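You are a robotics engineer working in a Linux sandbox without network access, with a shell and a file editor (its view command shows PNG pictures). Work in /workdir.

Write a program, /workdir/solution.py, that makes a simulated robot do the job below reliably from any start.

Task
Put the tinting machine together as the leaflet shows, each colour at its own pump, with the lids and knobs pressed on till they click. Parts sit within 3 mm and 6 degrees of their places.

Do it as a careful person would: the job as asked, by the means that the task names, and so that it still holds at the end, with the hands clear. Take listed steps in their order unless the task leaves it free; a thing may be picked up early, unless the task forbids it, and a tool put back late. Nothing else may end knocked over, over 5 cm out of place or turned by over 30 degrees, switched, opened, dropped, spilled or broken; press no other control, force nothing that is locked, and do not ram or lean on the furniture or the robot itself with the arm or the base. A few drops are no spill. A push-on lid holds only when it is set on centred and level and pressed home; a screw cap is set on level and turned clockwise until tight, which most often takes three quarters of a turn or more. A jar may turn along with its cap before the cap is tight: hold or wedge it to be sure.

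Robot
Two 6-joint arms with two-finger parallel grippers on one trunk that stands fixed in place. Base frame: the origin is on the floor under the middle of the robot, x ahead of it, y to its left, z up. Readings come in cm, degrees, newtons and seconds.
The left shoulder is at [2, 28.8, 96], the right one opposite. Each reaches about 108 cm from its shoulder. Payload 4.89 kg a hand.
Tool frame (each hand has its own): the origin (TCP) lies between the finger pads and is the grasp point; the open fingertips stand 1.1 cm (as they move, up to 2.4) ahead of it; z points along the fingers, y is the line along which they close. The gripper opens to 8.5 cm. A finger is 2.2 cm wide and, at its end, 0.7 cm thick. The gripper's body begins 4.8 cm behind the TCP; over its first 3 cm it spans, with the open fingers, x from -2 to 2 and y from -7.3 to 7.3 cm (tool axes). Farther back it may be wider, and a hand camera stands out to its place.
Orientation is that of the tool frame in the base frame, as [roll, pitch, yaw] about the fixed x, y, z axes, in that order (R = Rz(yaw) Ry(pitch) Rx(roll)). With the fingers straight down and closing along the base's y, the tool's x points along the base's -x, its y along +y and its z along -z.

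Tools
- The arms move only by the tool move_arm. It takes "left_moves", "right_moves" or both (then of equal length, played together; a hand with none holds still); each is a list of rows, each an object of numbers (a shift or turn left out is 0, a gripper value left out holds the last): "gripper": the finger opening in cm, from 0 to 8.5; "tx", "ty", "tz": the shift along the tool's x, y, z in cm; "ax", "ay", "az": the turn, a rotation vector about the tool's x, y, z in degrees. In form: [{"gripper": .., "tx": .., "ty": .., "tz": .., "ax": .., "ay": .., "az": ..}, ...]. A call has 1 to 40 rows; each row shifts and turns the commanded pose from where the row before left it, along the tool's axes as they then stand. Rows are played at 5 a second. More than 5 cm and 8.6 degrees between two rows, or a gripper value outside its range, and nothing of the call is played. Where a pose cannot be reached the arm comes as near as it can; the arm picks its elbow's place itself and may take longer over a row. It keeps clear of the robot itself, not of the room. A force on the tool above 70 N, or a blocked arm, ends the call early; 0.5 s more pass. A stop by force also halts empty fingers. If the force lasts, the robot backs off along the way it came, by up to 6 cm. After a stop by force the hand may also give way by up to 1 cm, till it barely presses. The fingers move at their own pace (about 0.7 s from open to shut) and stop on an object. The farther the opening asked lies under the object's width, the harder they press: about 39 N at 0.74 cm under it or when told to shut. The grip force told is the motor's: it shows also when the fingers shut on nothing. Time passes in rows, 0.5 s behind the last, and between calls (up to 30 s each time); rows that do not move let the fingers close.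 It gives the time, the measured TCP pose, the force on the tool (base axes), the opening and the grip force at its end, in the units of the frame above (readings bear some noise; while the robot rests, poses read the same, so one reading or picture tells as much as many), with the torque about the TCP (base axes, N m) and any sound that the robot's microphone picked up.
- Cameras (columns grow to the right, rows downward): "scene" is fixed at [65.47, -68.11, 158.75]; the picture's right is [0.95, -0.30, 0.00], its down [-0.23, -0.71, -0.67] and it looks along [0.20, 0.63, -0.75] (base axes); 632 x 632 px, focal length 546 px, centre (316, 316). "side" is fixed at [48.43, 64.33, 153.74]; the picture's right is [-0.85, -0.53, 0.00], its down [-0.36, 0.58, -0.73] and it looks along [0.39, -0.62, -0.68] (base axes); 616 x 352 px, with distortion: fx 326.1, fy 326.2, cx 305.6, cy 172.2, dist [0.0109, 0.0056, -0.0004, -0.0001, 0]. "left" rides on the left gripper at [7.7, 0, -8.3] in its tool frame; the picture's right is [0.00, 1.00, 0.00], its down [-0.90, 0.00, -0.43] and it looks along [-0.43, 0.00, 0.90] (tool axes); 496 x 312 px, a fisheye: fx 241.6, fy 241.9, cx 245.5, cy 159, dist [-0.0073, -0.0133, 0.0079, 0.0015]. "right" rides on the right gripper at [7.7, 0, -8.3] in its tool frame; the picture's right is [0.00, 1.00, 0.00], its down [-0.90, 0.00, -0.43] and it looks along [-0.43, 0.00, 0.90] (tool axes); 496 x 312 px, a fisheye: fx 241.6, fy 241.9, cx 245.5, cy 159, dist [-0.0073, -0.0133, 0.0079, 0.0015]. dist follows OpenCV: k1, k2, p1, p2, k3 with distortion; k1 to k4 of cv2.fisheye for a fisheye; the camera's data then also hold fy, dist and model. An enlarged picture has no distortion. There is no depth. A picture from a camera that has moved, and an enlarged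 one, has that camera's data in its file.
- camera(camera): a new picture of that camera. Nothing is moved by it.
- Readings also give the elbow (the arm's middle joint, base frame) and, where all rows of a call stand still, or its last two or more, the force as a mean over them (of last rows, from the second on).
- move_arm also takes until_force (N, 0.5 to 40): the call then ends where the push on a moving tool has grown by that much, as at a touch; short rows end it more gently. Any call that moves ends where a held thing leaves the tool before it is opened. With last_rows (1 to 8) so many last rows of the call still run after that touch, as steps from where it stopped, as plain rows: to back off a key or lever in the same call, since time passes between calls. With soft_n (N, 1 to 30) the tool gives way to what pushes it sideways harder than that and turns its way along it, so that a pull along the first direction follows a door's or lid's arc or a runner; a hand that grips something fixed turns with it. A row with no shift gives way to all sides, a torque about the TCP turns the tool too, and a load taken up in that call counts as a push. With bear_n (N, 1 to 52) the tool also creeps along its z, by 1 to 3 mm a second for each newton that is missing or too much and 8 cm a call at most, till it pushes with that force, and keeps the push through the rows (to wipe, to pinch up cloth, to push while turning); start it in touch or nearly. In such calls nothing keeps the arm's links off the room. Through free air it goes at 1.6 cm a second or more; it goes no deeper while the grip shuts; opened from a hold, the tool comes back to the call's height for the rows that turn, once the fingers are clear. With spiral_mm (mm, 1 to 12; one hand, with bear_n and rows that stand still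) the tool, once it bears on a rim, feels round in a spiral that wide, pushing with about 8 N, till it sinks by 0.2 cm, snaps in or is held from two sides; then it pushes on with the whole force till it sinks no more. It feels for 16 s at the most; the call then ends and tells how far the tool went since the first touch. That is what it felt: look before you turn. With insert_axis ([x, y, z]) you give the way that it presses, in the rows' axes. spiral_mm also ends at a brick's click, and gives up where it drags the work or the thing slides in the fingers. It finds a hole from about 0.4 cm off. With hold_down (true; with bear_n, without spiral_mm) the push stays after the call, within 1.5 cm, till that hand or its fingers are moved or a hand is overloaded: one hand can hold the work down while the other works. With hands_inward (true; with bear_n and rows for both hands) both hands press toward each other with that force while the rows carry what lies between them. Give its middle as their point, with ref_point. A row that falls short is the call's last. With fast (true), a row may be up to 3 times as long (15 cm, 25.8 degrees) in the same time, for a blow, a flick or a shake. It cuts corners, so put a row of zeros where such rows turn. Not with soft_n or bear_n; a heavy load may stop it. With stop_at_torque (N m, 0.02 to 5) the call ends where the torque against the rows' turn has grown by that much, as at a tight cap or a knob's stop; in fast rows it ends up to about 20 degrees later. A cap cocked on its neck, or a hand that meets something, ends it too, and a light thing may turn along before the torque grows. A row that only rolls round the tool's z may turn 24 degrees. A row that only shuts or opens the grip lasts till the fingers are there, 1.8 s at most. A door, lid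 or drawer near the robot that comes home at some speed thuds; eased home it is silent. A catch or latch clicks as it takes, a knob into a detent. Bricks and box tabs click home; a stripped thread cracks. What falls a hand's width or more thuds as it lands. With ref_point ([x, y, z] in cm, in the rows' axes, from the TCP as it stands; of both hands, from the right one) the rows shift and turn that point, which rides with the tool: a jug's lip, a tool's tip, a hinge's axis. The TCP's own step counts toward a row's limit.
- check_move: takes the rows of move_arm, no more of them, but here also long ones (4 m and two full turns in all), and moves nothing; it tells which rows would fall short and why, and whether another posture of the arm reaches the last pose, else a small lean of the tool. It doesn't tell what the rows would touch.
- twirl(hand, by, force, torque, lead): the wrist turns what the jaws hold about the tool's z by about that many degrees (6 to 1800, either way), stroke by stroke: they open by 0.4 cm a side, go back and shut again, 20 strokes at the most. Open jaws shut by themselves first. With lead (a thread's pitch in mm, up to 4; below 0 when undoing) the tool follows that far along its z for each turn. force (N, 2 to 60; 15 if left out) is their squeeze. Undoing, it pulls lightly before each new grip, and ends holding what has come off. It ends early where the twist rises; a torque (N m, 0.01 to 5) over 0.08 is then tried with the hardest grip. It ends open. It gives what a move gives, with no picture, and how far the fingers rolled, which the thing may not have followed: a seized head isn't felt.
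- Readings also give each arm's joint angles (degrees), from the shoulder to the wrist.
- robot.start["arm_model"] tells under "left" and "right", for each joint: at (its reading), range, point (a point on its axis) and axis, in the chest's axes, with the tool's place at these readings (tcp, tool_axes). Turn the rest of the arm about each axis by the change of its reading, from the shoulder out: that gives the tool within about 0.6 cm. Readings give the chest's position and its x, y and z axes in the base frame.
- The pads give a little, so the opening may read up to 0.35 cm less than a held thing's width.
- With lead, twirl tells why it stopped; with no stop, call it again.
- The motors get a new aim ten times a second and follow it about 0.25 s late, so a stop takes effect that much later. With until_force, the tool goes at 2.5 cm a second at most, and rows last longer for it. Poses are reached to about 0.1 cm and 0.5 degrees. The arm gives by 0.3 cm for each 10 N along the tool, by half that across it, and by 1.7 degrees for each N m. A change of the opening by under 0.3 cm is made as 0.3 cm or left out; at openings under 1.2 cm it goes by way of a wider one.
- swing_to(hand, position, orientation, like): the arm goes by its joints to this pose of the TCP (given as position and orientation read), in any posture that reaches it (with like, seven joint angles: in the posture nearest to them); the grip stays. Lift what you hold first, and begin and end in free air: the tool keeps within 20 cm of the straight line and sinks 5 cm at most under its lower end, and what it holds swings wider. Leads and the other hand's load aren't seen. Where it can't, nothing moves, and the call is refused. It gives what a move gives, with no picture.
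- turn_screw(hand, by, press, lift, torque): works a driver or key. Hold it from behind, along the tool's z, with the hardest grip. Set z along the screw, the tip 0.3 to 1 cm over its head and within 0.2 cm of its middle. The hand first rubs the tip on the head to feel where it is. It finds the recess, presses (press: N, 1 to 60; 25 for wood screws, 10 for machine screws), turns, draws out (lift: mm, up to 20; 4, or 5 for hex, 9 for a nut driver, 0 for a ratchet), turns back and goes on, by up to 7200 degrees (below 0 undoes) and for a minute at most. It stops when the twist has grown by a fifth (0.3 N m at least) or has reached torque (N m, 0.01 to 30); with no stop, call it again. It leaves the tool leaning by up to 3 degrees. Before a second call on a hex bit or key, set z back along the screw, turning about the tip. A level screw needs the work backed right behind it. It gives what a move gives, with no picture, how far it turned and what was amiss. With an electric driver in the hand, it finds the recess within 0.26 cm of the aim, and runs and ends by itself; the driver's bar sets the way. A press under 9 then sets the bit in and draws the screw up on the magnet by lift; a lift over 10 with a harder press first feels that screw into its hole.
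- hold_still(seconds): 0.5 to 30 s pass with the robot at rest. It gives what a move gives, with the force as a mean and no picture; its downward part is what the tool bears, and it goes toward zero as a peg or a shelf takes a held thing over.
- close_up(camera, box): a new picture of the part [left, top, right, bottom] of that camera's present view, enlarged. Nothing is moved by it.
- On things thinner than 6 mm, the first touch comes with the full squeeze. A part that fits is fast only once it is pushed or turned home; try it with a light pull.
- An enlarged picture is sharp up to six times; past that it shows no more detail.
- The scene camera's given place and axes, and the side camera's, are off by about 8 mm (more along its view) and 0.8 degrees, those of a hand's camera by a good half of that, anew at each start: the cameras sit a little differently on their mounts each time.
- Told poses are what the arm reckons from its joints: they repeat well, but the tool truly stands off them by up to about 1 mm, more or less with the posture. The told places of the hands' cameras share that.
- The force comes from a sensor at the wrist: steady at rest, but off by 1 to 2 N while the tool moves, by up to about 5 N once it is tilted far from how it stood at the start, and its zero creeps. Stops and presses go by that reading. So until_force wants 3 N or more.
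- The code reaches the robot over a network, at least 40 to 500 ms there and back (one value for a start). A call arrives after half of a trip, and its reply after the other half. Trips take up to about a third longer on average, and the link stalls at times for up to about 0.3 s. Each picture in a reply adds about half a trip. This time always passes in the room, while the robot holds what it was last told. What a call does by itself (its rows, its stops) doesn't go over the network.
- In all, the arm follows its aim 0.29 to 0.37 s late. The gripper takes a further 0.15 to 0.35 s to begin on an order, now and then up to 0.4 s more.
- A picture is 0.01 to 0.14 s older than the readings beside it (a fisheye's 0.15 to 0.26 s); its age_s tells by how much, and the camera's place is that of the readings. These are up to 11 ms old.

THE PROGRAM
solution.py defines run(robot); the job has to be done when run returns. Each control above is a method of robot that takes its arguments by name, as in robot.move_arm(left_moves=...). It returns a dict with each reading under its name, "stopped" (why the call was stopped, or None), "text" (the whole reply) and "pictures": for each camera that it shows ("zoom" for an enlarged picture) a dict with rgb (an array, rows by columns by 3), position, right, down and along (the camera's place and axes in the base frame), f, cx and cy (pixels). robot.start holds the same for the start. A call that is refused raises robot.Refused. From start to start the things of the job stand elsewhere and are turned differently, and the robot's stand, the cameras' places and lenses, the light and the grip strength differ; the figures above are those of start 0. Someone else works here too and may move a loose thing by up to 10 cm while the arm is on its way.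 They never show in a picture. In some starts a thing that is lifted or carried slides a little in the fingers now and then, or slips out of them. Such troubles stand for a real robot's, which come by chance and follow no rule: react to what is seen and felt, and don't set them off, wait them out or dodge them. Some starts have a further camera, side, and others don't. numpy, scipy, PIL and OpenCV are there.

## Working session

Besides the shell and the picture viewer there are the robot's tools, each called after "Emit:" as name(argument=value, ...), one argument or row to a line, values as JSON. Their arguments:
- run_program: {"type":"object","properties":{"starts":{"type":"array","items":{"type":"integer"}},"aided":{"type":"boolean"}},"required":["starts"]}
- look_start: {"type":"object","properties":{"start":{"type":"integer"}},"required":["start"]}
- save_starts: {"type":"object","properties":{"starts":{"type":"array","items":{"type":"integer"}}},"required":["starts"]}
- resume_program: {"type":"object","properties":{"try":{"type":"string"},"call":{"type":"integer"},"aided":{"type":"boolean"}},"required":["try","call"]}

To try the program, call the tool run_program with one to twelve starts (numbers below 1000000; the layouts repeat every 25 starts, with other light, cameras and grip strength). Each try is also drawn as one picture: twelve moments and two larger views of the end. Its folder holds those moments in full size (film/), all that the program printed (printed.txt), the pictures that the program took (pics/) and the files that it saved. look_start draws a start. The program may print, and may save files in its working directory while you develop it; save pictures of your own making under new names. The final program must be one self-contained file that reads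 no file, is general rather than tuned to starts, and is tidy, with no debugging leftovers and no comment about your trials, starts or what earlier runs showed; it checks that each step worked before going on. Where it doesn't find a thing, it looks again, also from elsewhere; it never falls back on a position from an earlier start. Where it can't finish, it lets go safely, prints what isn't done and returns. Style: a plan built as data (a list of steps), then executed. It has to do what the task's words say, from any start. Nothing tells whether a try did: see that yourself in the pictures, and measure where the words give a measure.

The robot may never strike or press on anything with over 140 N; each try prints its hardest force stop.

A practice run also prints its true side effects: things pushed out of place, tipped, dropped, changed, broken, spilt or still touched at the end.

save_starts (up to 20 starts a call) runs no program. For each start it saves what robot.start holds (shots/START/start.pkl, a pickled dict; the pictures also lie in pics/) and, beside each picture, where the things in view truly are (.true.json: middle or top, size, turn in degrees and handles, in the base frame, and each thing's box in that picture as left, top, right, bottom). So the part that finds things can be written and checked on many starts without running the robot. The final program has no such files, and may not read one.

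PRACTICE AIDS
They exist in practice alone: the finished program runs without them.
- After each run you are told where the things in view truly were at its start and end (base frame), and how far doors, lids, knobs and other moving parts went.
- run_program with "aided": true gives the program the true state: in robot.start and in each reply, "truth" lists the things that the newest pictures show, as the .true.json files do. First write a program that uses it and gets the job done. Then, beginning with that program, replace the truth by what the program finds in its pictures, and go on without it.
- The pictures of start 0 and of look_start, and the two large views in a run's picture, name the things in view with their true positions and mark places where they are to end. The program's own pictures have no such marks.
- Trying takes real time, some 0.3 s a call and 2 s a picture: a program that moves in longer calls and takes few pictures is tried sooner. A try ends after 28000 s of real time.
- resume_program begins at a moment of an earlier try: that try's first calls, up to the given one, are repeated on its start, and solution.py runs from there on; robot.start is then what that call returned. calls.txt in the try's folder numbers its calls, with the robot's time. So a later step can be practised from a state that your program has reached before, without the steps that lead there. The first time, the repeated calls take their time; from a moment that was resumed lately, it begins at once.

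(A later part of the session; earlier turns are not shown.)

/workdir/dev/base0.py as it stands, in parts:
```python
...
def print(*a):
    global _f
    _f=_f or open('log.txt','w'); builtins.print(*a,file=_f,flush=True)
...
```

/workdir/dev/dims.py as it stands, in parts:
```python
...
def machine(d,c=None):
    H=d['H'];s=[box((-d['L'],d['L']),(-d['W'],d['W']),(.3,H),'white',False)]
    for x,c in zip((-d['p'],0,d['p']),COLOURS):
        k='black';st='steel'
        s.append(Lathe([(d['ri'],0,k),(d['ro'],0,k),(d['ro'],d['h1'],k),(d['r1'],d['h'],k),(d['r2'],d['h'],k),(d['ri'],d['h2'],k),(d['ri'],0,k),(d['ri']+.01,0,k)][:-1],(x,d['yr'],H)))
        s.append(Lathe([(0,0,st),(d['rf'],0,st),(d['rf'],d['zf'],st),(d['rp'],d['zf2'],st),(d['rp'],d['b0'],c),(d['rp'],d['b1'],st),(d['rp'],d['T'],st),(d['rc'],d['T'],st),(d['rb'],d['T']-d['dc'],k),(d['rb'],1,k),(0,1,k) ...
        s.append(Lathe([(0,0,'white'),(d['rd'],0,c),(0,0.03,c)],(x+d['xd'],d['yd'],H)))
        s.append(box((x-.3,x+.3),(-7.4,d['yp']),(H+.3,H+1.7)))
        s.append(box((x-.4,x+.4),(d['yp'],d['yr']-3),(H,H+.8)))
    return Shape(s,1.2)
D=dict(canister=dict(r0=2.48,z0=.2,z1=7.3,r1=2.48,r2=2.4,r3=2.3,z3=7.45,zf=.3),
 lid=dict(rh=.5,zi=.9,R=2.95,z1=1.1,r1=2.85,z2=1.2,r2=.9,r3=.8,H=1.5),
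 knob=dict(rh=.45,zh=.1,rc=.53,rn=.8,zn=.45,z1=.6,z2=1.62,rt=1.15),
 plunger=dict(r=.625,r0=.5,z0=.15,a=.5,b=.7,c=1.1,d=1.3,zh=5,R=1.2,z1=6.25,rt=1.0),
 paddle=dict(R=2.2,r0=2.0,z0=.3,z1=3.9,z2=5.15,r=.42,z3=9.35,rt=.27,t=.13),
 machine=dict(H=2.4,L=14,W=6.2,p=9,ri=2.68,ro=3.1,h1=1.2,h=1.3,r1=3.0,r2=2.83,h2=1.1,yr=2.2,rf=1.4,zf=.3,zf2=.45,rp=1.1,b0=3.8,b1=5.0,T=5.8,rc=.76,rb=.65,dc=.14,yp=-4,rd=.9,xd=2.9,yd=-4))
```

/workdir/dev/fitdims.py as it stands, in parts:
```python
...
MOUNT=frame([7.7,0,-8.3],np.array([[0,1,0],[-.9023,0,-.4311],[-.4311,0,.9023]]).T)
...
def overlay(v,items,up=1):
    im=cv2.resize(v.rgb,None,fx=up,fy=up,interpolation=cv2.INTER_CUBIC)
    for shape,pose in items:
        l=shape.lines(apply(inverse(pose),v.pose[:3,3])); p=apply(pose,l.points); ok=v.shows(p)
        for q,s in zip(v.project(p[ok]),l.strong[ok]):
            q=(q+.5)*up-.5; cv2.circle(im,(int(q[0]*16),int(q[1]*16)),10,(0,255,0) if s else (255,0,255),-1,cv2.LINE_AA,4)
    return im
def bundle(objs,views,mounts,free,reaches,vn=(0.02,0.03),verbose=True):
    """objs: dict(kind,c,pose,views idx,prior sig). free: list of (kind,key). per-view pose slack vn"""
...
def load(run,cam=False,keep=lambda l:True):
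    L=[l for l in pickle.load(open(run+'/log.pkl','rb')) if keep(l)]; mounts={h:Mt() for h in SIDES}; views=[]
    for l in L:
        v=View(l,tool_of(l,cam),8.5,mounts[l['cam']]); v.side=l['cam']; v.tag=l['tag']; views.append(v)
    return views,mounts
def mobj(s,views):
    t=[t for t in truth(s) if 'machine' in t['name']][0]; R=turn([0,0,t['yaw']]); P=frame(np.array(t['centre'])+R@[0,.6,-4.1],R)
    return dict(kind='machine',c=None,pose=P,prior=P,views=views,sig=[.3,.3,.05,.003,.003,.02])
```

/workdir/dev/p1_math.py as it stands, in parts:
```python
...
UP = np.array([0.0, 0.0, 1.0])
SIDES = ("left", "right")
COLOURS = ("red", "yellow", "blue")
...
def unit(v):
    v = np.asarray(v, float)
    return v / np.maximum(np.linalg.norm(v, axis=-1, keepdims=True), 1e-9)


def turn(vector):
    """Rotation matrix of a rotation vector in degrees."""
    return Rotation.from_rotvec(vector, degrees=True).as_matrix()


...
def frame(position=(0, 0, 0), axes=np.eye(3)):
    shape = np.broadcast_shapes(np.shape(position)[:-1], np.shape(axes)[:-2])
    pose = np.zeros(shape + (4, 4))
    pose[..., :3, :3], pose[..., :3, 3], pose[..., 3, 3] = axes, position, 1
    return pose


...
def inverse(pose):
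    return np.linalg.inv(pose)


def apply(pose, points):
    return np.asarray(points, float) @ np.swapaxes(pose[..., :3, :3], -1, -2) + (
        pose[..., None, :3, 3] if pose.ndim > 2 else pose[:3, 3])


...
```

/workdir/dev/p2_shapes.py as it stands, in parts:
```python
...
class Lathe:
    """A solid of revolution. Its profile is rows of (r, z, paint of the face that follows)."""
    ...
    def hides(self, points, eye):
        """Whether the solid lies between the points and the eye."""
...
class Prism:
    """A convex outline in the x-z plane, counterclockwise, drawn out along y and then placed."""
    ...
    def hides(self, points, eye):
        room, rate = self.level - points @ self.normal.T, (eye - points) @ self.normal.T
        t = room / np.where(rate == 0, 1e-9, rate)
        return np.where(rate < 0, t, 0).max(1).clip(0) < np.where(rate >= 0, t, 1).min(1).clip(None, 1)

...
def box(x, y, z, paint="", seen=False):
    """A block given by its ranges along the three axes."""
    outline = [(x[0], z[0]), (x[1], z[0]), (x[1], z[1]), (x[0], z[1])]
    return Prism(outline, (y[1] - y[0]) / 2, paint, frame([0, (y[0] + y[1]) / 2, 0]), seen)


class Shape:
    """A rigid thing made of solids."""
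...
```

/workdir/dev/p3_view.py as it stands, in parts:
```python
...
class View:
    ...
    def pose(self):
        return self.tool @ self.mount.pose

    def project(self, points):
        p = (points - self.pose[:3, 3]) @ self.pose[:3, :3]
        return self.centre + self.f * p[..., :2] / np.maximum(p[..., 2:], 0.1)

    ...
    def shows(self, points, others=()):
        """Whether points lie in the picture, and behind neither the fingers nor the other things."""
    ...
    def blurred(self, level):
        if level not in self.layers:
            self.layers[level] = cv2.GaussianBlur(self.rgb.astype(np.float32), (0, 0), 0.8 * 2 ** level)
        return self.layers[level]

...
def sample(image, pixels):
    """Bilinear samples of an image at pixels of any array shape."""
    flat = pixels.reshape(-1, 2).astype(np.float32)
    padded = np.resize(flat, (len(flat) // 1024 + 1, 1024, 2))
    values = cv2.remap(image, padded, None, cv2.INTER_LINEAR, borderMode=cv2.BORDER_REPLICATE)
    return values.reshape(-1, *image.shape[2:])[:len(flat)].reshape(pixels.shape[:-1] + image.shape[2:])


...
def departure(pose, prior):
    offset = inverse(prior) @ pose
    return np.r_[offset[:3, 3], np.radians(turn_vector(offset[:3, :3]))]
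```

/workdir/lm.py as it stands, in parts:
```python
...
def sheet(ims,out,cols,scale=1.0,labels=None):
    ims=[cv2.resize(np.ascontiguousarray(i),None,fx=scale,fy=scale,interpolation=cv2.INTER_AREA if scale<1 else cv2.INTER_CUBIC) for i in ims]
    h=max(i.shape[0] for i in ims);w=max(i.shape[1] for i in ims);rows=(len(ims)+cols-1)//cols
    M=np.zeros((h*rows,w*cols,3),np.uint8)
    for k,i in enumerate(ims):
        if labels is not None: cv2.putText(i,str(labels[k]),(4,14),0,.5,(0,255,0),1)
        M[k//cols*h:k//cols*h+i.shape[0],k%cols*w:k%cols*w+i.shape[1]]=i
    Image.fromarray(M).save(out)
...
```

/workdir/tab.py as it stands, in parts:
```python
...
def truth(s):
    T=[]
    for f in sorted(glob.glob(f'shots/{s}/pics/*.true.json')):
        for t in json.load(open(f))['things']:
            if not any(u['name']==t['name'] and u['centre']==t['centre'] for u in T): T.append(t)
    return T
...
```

View /workdir/pics/m1.png

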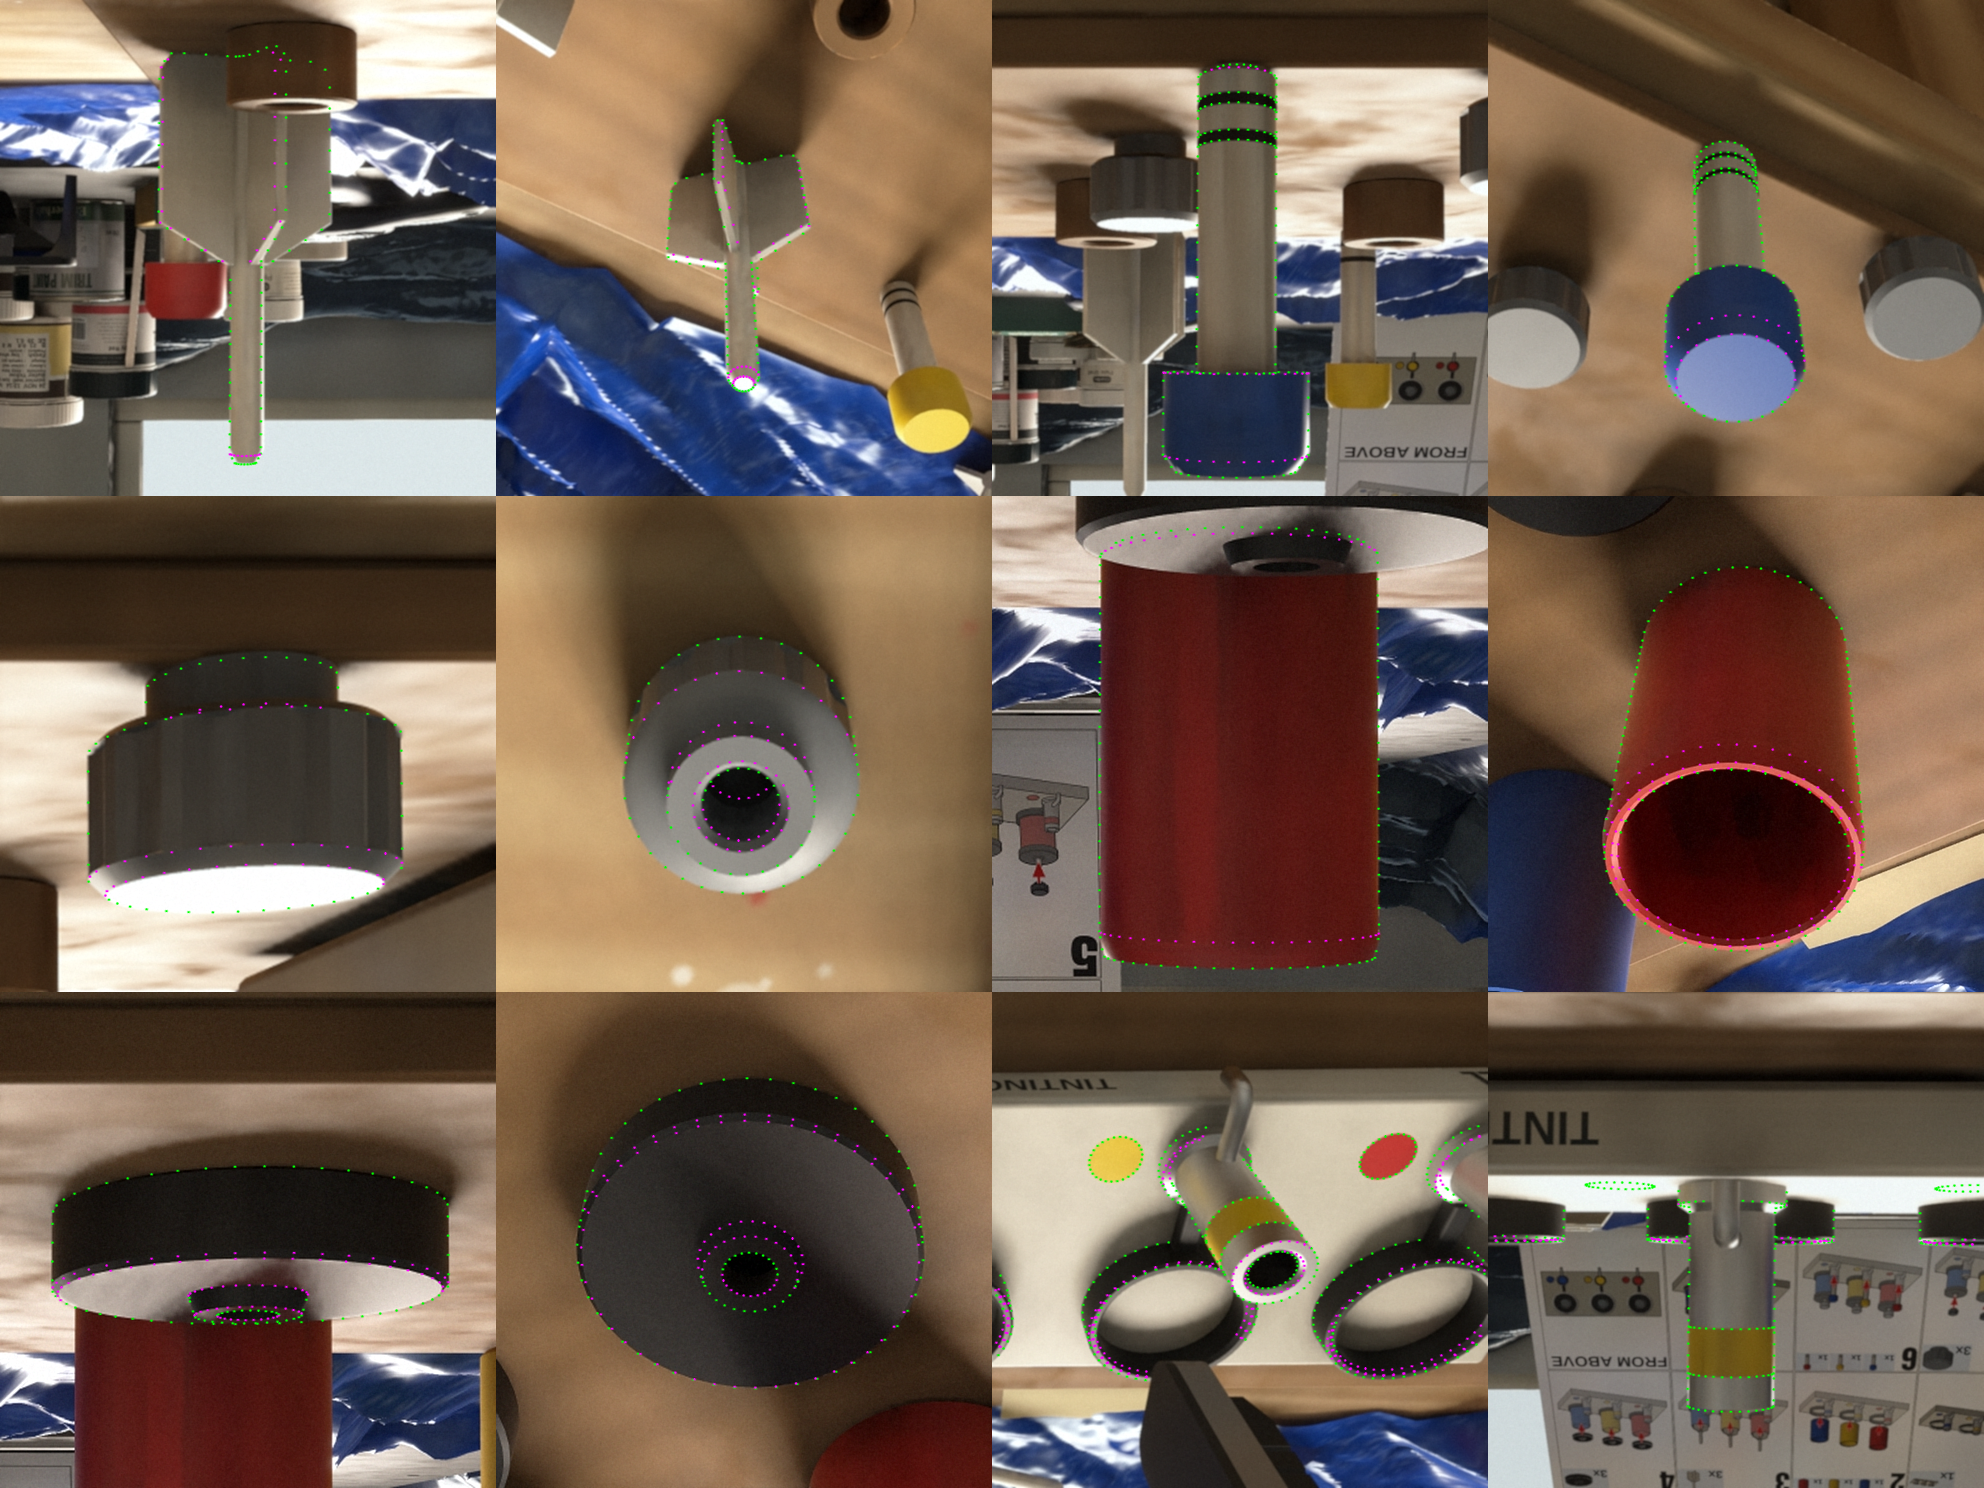

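```bash
cd /workdir; python3 - <<'E'
s=open('dev/dims.py').read()
s=s.replace("Lathe([(d['ri'],0,k),(d['ro'],0,k),(d['ro'],d['h1'],k),(d['r1'],d['h'],k),(d['r2'],d['h'],k),(d['ri'],d['h2'],k),(d['ri'],0,k),(d['ri']+.01,0,k)][:-1]","Lathe([(2.9,0,k),(d['ro'],0,k),(d['ro'],d['h1'],k),(d['r1'],d['h'],k),(d['r2'],d['h'],k),(d['ri'],d['h2'],k),(d['ri'],0,k),(2.9,0,k)]")
s+='''
D['canister']={'r0': 2.46, 'z0': 0.14, 'z1': 7.3, 'r1': 2.52, 'r2': 2.39, 'r3': 2.28, 'z3': 7.5, 'zf': 0.3}
D['lid']={'rh': 0.47, 'zi': 0.9, 'R': 2.94, 'z1': 1.1, 'r1': 2.86, 'z2': 1.2, 'r2': 0.89, 'r3': 0.8, 'H': 1.5}
D['knob']={'rh': 0.42, 'zh': 0.1, 'rc': 0.52, 'rn': 0.8, 'zn': 0.4, 'z1': 0.56, 'z2': 1.66, 'rt': 1.15}
D['plunger']={'r': 0.64, 'r0': 0.47, 'z0': 0.15, 'a': 0.52, 'b': 0.69, 'c': 1.12, 'd': 1.28, 'zh': 5.0, 'R': 1.19, 'z1': 6.3, 'rt': 1.01}
D['paddle']={'R': 2.16, 'r0': 1.91, 'z0': 0.3, 'z1': 4.0, 'z2': 5.29, 'r': 0.38, 'z3': 9.45, 'rt': 0.26, 't': 0.14}
D['machine'].update(H=2.6,ri=2.68,ro=3.08,h1=1.1,h=1.2,r1=2.98,r2=2.83,h2=1.0,yr=2.25,zf=.2,zf2=.35,b0=3.6,b1=4.8,T=5.6,rd=.88,xd=2.9,yd=-4.2)
def tray(d,c=None):
    w='wood'
    return Shape([box((-d['W'],d['W']),(-d['L0'],d['L1']),(-.9,0),w,True)]+[Lathe([(0,0,w),(d['R'],0,w),(d['R'],d['h'],w),(d['rc'],d['h'],w),(d['r'],d['h']-.1,'black'),(d['r'],0.05,'black'),(0,0.05,w)],(d['x'],y,0)) for y in (-d['p'],0,d['p'])],3)
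D['tray']=dict(W=11.1,L0=11.7,L1=68,R=1.45,h=1.6,rc=.85,r=.75,p=8,x=0)
'''
open('dev/dims.py','w').write(s)
E
cat > dev/t3.py <<'E'
exec(open('dev/fitdims.py').read())
views,mounts=load('runs/005_start19',keep=lambda l:'machine' in l['tag'])
o=mobj(19,range(len(views))); o['sig'][2]=.001
bundle([o],views,mounts,[],[.5,.5,.4,.3,.3,.2,.2,.15,.1])
fr=[('machine',k) for k in D['machine'] if k not in('L','W','yp','h1','h2','zf','zf2','T')]
bundle([o],views,mounts,fr,[.07,.05,.05,.03,.03,.02,.02])
print({k:round(float(v),2) for k,v in D['machine'].items()}); print(o['pose'][:3,3],departure(mounts['right'].pose,MOUNT))
ims=[overlay(views[i],[(o['shape'],o['pose'])],2)[a:a+496,b:b+496] for i,a,b in ((0,200,400),(2,400,300),(6,300,50),(12,400,300))]
for s in (19,12,38,6,9,10,24,2):
    views,mounts=load(f'runs/007_start{s}'); o=mobj(s,[i for i,v in enumerate(views) if v.tag=='machine'])
    bundle([o],views,mounts,[],[.6,.5,.4,.3,.3,.2,.2,.15,.1,.05,.05],verbose=False)
    print(s,departure(o['pose'],o['prior']),[departure(m.pose,MOUNT) for m in mounts.values()])
    if s in(19,12,38):
        P=frame({19:[81.4,-31,80.9],12:[81.4,-21,80.9],38:[71.4,-26,80.9]}[s]); t=dict(kind='tray',c=None,pose=P,prior=P,views=[i for i,v in enumerate(views) if v.tag=='survey'],sig=[.5,.5,.01,.001,.001,.01])
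        bundle([o,t],views,mounts,[],[.8,.6,.5,.3,.2])
        bundle([o,t],views,mounts,[('tray',k) for k in D['tray']],[.3,.3,.2,.2,.15,.1,.1])
        print(t['pose'][:3,3],{k:round(float(v),2) for k,v in D['tray'].items()})
        if s!=19: ims+=[overlay(views[i],[(t['shape'],t['pose'])]) for i in (7,11)]
sheet(ims,'pics/m1.png',4,1)
E
python3 dev/t3.py
```

```text
score 0.669 res 0.0549 view slack rms 0.0138 0.0143
score 0.592 res 0.0387 view slack rms 0.0054 0.0032
{'H': 2.64, 'L': 14.0, 'W': 6.2, 'p': 8.99, 'ri': 2.65, 'ro': 3.07, 'h1': 1.1, 'h': 1.16, 'r1': 2.99, 'r2': 2.78, 'h2': 1.0, 'yr': 2.36, 'rf': 1.4, 'zf': 0.2, 'zf2': 0.35, 'rp': 1.1, 'b0': 3.58, 'b1': 4.75, 'T': 5.6, 'rc': 0.77, 'rb': 0.65, 'dc': 0.13, 'yp': -4.0, 'rd': 0.87, 'xd': 2.89, 'yd': -4.21}
[82.331 -3.585 80.9  ] [ 0.085 -0.181  0.191  0.002  0.004 -0.006]
19 [-0.062  0.174 -0.035 -0.001 -0.001 -0.011] [array([-0.045, -0.116, -0.176, -0.001, -0.002, -0.001]), array([ 0.157, -0.182,  0.236,  0.002, -0.001,  0.   ])]
score 0.626 res 0.0847 view slack rms 0.0138 0.0159
score 0.608 res 0.0466 view slack rms 0.0105 0.0083
[ 81.954 -31.638  80.899] {'W': 11.17, 'L0': 11.93, 'L1': 67.95, 'R': 1.4, 'h': 1.52, 'rc': 0.63, 'r': 0.71, 'p': 8.0, 'x': -0.17}
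12 [-0.047  0.244 -0.006  0.003 -0.    -0.004] [array([-0.404, -0.108,  0.738,  0.004,  0.002,  0.004]), array([-0.088,  0.387, -0.244,  0.002,  0.003,  0.003])]
score 0.704 res 0.0609 view slack rms 0.0088 0.0088
score 0.674 res 0.0378 view slack rms 0.0074 0.0067
[ 81.652 -20.953  80.898] {'W': 11.18, 'L0': 11.96, 'L1': 67.93, 'R': 1.38, 'h': 1.52, 'rc': 0.68, 'r': 0.83, 'p': 8.0, 'x': -0.18}Traceback (most recent call last):
  File "/workdir/dev/t3.py", line 10, in <module>
    views,mounts=load(f'runs/007_start{s}'); o=mobj(s,[i for i,v in enumerate(views) if v.tag=='machine'])
                                               ~~~~^^^^^^^^^^^^^^^^^^^^^^^^^^^^^^^^^^^^^^^^^^^^^^^^^^^^^^^
  File "<string>", line 65, in mobj
IndexError: list index out of range
```

View /workdir/pics/m1.png

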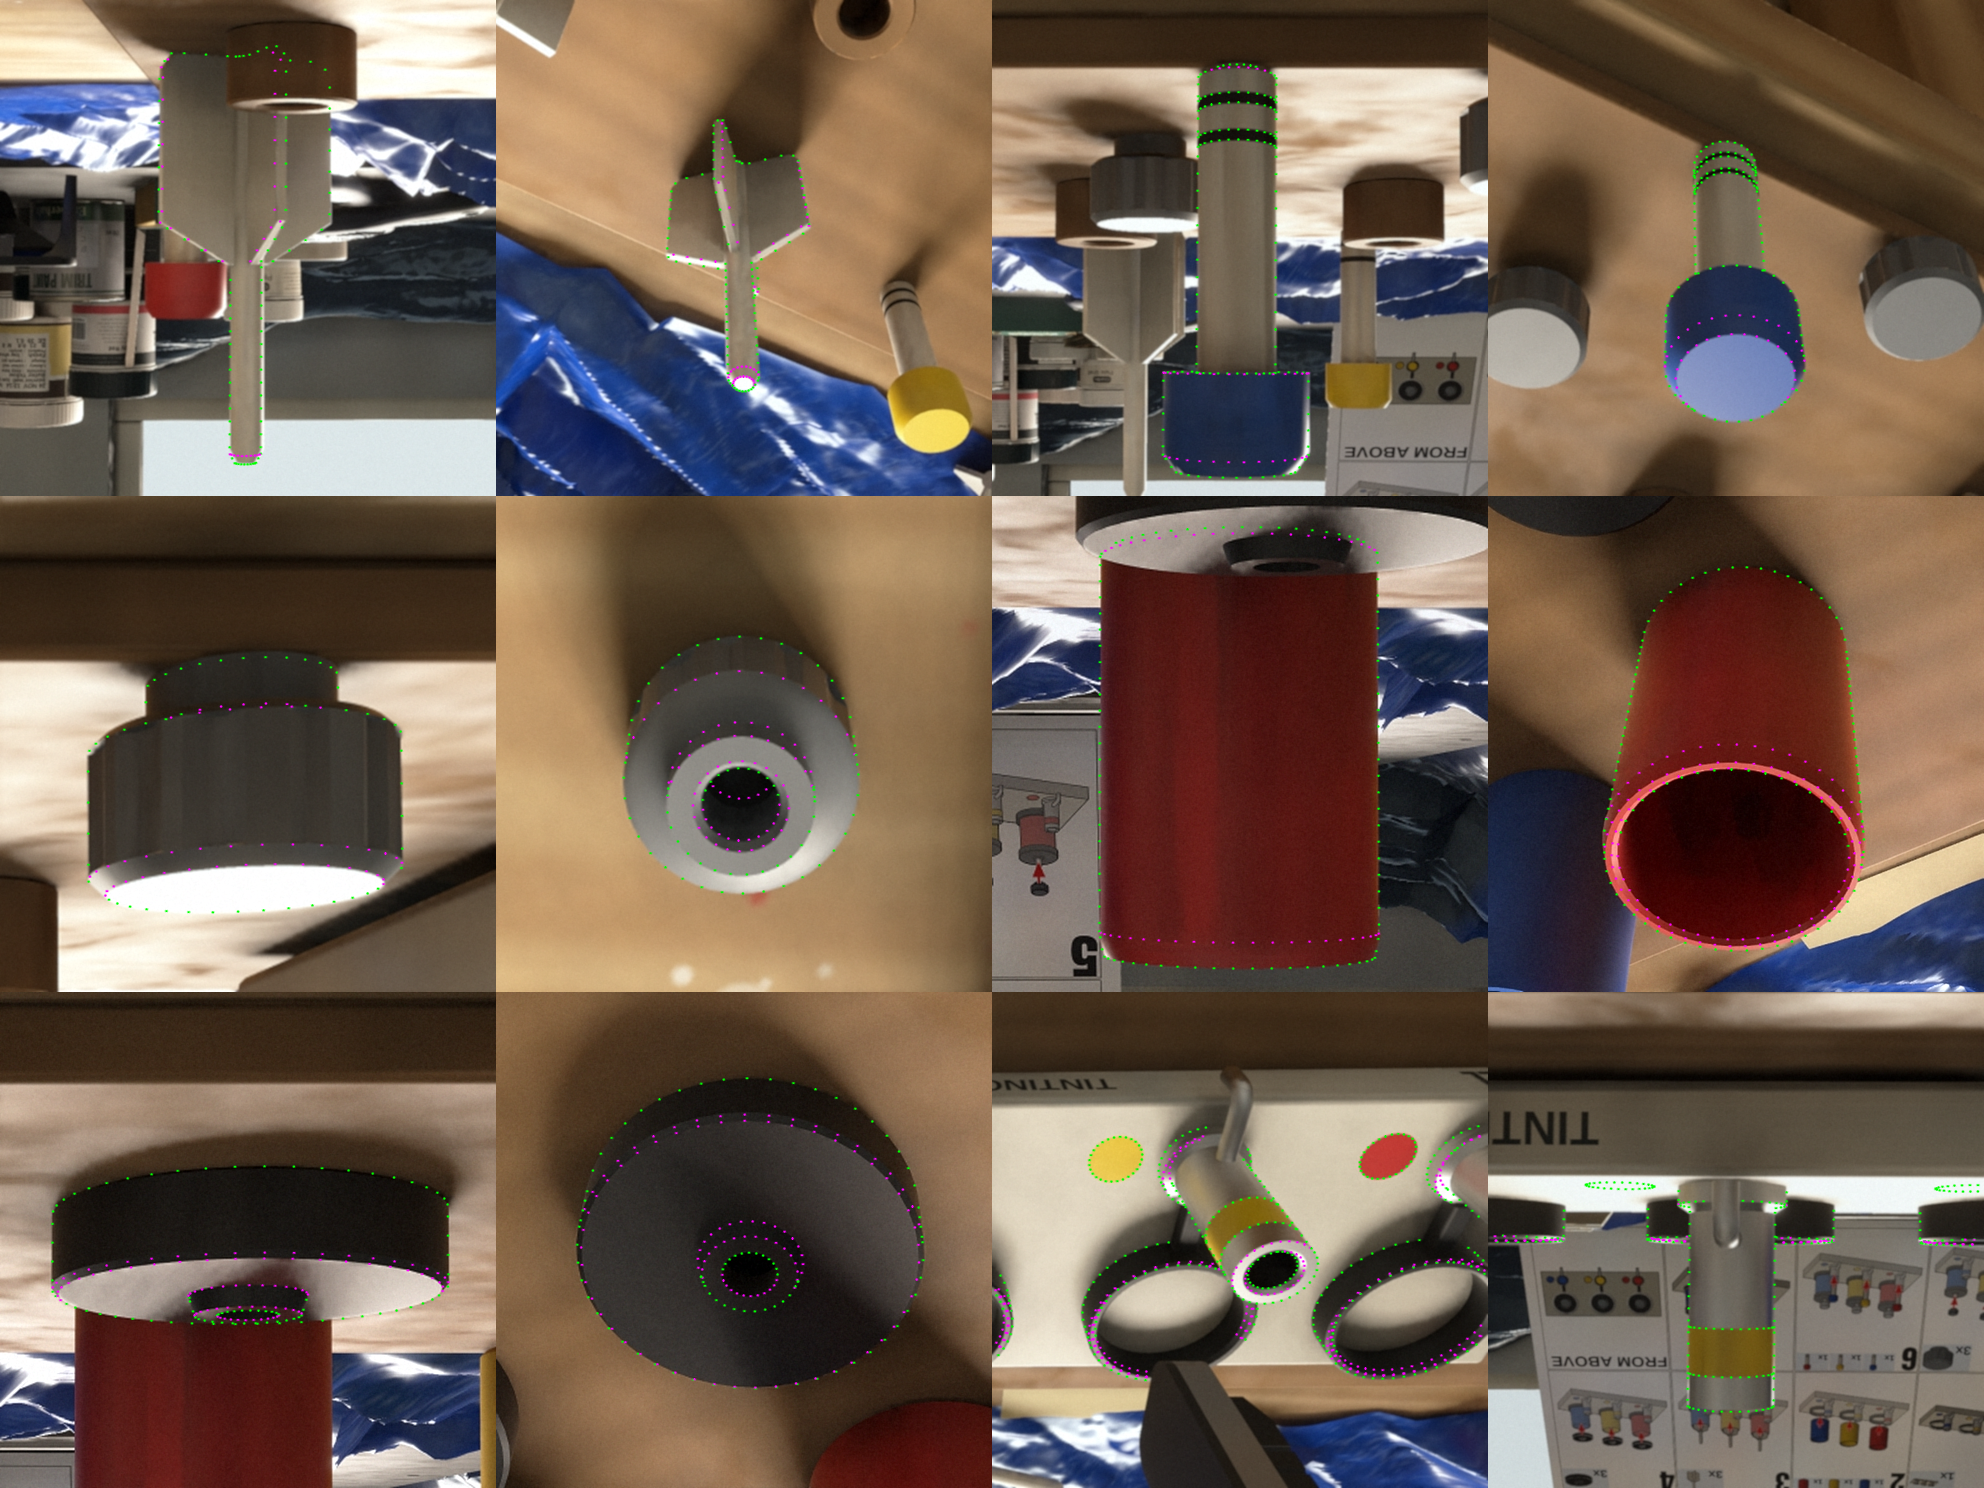

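```bash
cd /workdir; cat >> dev/p2_shapes.py <<'E'

def canister_shape(colour):
    return Shape([Lathe([(r, z, colour) for r, z in (
        (0, 0), (2.46, 0), (2.6, 0.14), (2.6, 7.3), (2.52, 7.6), (2.39, 7.6), (2.28, 7.5), (2.28, 0.3), (0, 0.3))])],
        spacing=1.1)


def paddle_shape(_):
    fin = [(-1.91, 0), (1.91, 0), (2.16, 0.3), (2.16, 4.0), (0, 5.29), (-2.16, 4.0), (-2.16, 0.3)]
    shaft = Lathe([(r, z, "white") for r, z in ((0, 0), (0.38, 0), (0.38, 9.45), (0.26, 9.7), (0, 9.7))])
    return Shape([shaft] + [Prism(fin, 0.14, "white", frame(axes=turn(UP * a))) for a in (0, 90)], spacing=0.7)


def lid_shape(_):
    return Shape([Lathe([(r, z, "black") for r, z in (
        (1.5, 0.9), (2.63, 0.9), (2.63, 0), (2.94, 0), (2.94, 1.1), (2.86, 1.2), (0.89, 1.2), (0.8, 1.5),
        (0.47, 1.5), (0.47, 0.9), (1.5, 0.9))])], spacing=0.8)


def knob_shape(_):
    return Shape([Lathe([(r, z, "grey") for r, z in (
        (0, 1.2), (0.42, 1.2), (0.42, 0.1), (0.52, 0), (0.8, 0), (0.8, 0.4), (1.3, 0.56), (1.3, 1.66),
        (1.15, 1.8), (0, 1.8))])], spacing=0.45)


def plunger_shape(colour):
    return Shape([Lathe([
        (0, 0, "white"), (0.47, 0, "white"), (0.64, 0.15, "white"), (0.64, 0.52, "black"), (0.64, 0.69, "white"),
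        (0.64, 1.12, "black"), (0.64, 1.28, "white"), (0.64, 5, colour), (1.19, 5, colour), (1.19, 6.3, colour),
        (1.01, 6.6, colour), (0, 6.6, colour)])], spacing=0.5)


STATIONS = (-9.0, 0.0, 9.0)
DECK, RING_Y, PUMP_Y, PUMP_TOP = 2.62, 2.58, -3.8, 8.22


def dot_place(x):
    return np.array([x + 2.9, -4.0, DECK])


def machine_shape(colours):
    solids = [box((-14, 14), (-6.2, 6.2), (0.3, DECK), "white")]
    for x, colour in zip(STATIONS, colours):
        ring = ((2.9, 0), (3.08, 0), (3.08, 1.1), (2.99, 1.18), (2.79, 1.18), (2.66, 1.0), (2.66, 0), (2.9, 0))
        solids += [
            Lathe([(r, z, "black") for r, z in ring], (x, RING_Y, DECK)),
            Lathe([(0, 0, "steel"), (1.4, 0, "steel"), (1.4, 0.2, "steel"), (1.1, 0.35, "steel"), (1.1, 3.6, colour),
                   (1.1, 4.77, "steel"), (1.1, 5.6, "steel"), (0.77, 5.6, "steel"), (0.65, 5.47, "black"),
                   (0.65, 0.5, "black"), (0, 0.5, "black")], (x, PUMP_Y, DECK)),
            Lathe([(0, 0, "white"), (0.87, 0, colour), (0, 0.02, colour)], dot_place(x)),
            box((x - 0.35, x + 0.35), (-7.5, PUMP_Y), (DECK + 0.3, DECK + 1.7), "steel"),
            box((x - 0.4, x + 0.4), (PUMP_Y, RING_Y - 3), (DECK, DECK + 0.8), "black")]
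    return Shape(solids, spacing=1.2)


TRAY_HALF, TRAY_THICKNESS, SOCKETS = np.array([11.2, 40.0]), 0.9, (-20, -28, -36)


def tray_shape(_):
    """The board that the parts come on; its origin is in the middle of its top."""
    socket = [(0, 0, "wood"), (1.39, 0, "wood"), (1.39, 1.5, "wood"), (0.72, 1.5, "black"), (0.72, 0.05, "black"),
              (0, 0.05, "black")]
    board = box(TRAY_HALF[0] * np.array([-1, 1]), TRAY_HALF[1] * np.array([-1, 1]), (-TRAY_THICKNESS, 0), "wood", True)
    return Shape([board] + [Lathe(socket, (-0.2, y, 0)) for y in SOCKETS], spacing=3)

E
sed -i 's/for t in truth(s) if/for t in truth(s%25) if/' dev/fitdims.py
cat >> dev/fitdims.py <<'E'
def machine(d,c): return machine_shape(COLOURS)
E
cat > dev/t4.py <<'E'
exec(open('dev/fitdims.py').read())
import glob
S={}; 
for run in sorted(glob.glob('runs/00[67]_*')):
    s=int(run.split('start')[1])
    views,mounts=load(run); o=mobj(s,[i for i,v in enumerate(views) if v.tag=='machine'])
    bundle([o],views,mounts,[],[.6,.5,.4,.3,.3,.2,.2,.15,.1,.05,.05],verbose=False)
    objs=[(o['shape'],o['pose'],'M')]
    for t in truth(s%25):
        k=[k for k in ('paddle','plunger','knob','lid','canister') if k in t['name']]
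        if not k or t['tilt']>1: continue
        k=k[0]; R=turn([0,0,t['yaw']]); objs.append((globals()[k+'_shape'](t['name'].split()[0]),frame(np.array(t['centre'])-R@[0,0,t['size'][2]/2],R),k))
    W={h:[] for h in SIDES}; loc={}
    for v in views:
        for sh,P,k in objs:
            eye=apply(inverse(P),v.pose[:3,3]); ok=(np.sum(unit(eye-sh.skin)*sh.normals,1)>.45)&~sh.hides(sh.skin+.03*sh.normals,eye)
            p=apply(P,sh.skin); ok&=v.shows(p); c=sample(v.blurred(0),v.project(p))
            for name in set(sh.paints[ok]):
                m=ok&(sh.paints==name); loc.setdefault((v.side,k,name),[]).append(c[m])
        M=o['pose'][:3,3]; M=np.array([[t for t in truth(s%25) if 'lid' in t['name']][2]['centre'][0]+6,M[1],80.9]) if s in (2,6,10,24) else M
        rng=np.random.default_rng(0)
        for name,xs in (('wood',(-10,9)),('tarp',(17,28))):
            p=np.c_[M[0]+rng.uniform(*xs,800),M[1]+rng.uniform(-55,50,800),np.full(800,80.5)]; p=p[v.shows(p)&((np.abs(p[:,1]-M[1])>17)|(name=='tarp'))]
            loc.setdefault((v.side,'bg',name),[]).append(sample(v.blurred(0),v.project(p)))
    ws={h:np.median(np.concatenate(loc[h,'M','white']),0) for h in SIDES}
    print(s,departure(o['pose'],o['prior'])[:3].round(2),[w.round() for w in ws.values()],np.median(np.concatenate(loc['right','bg','wood']),0).round(),[departure(m.pose,MOUNT)[:3].round(2) for m in mounts.values()])
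    for (h,k,name),c in loc.items():
        if k=='M' or k=='plunger' and name=='black': continue
        S.setdefault(name if name!='white' else k,[]).append(np.concatenate(c)/ws[h]*ws[h].mean())
pickle.dump(S,open('dev/cols.pkl','wb'))
im=np.full((600,1500,3),255,np.uint8)
col=dict(wood=(200,130,60),tarp=(0,200,255),red=(255,0,0),yellow=(220,200,0),blue=(0,0,255),black=(0,0,0),grey=(120,120,120),paddle=(0,180,0),plunger=(255,0,255))
for k in col:
    c=np.concatenate(S[k]); c=c[np.random.permutation(len(c))[:2500]]+8
    a=np.log(c[:,0]/c[:,1]); b=np.log(c[:,2]/c[:,1])
    for x,y,l in zip(a,b,c.max(1)):
        cv2.circle(im,(int(375+x*240),int(280-y*240)),1,col[k],-1); cv2.circle(im,(int(1125+(x-y)*200),int(590-l*2.2)),1,col[k],-1)
for g in np.arange(-1.5,1.6,.5): cv2.line(im,(int(375+g*240),0),(int(375+g*240),599),(200,200,200)); cv2.line(im,(0,int(280-g*240)),(750,int(280-g*240)),(200,200,200)); cv2.line(im,(int(1125+g*200),0),(int(1125+g*200),599),(200,200,200))
sheet([im],'pics/m1.png',1)
E
python3 dev/t4.py
```

```text
0 [ 0.02 -0.02 -0.04] [array([164., 150., 133.], dtype=float32), array([156., 149., 137.], dtype=float32)] [141. 108.  71.] [array([ 0.17, -0.1 , -0.05]), array([-0.02, -0.06, -0.01])]
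4 [-0.02 -0.09 -0.02] [array([145., 142., 137.], dtype=float32), array([149., 141., 136.], dtype=float32)] [114.  86.  60.] [array([ 0.34, -0.08, -0.22]), array([ 0.01, -0.13, -1.11])]
10 [0.05 0.01 0.  ] [array([132., 123., 112.], dtype=float32), array([142., 122., 107.], dtype=float32)] [133.  90.  60.] [array([0.19, 0.05, 0.35]), array([-0.07,  0.54,  0.16])]
12 [-0.05  0.02 -0.01] [array([149., 156., 152.], dtype=float32), array([159., 150., 136.], dtype=float32)] [139. 106.  71.] [array([-0.4 , -0.11,  0.72]), array([-0.09,  0.39, -0.26])]
14 [ 0.02 -0.06 -0.  ] [array([157., 154., 141.], dtype=float32), array([158., 152., 139.], dtype=float32)] [136. 107.  73.] [array([ 0.02, -0.29,  0.47]), array([-0.05, -0.34, -0.78])]
15 [ 0.07 -0.02 -0.01] [array([144., 142., 136.], dtype=float32), array([155., 148., 136.], dtype=float32)] [132. 102.  68.] [array([-0.08, -0.08, -0.24]), array([0.03, 0.01, 0.12])]
18 [ 0.03 -0.03  0.01] [array([160., 152., 136.], dtype=float32), array([165., 158., 142.], dtype=float32)] [139. 109.  74.] [array([-0.22, -0.42, -0.3 ]), array([0.25, 0.28, 0.79])]
19 [-0.06 -0.05 -0.04] [array([199., 185., 165.], dtype=float32), array([196., 184., 161.], dtype=float32)] [161. 122.  82.] [array([-0.05, -0.12, -0.19]), array([ 0.15, -0.18,  0.22])]
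2 [-0.04 -0.03 -0.03] [array([149., 143., 131.], dtype=float32), array([172., 161., 148.], dtype=float32)] [146. 110.  74.] [array([-0.1 , -0.72,  0.62]), array([-0.19, -0.31, -0.02])]
24 [0.04 0.09 0.06] [array([112., 110., 105.], dtype=float32), array([118., 122., 119.], dtype=float32)] [102.  85.  61.] [array([ 0.32, -0.2 ,  0.45]), array([-0.27,  0.41,  0.78])]
29 [-0.02 -0.07  0.01] [array([122., 119., 111.], dtype=float32), array([109., 109., 104.], dtype=float32)] [86. 70. 48.] [array([-0.41, -0.15, -1.15]), array([ 0.34, -0.23,  1.53])]
38 [ 0.01  0.02 -0.  ] [array([113., 106.,  89.], dtype=float32), array([113., 107.,  93.], dtype=float32)] [96. 73. 45.] [array([-0.03, -0.03, -1.1 ]), array([-0.11, -0.1 ,  0.72])]
6 [0.02 0.01 0.01] [array([236., 218., 189.], dtype=float32), array([195., 188., 172.], dtype=float32)] [181. 141.  98.] [array([-0.14,  0.02,  0.7 ]), array([ 0.68,  0.09, -0.67])]
9 [0.02 0.01 0.  ] [array([153., 139., 123.], dtype=float32), array([152., 145., 133.], dtype=float32)] [118.  92.  62.] [array([-0.19, -0.16, -0.35]), array([ 0.06,  0.5 , -0.1 ])]
```

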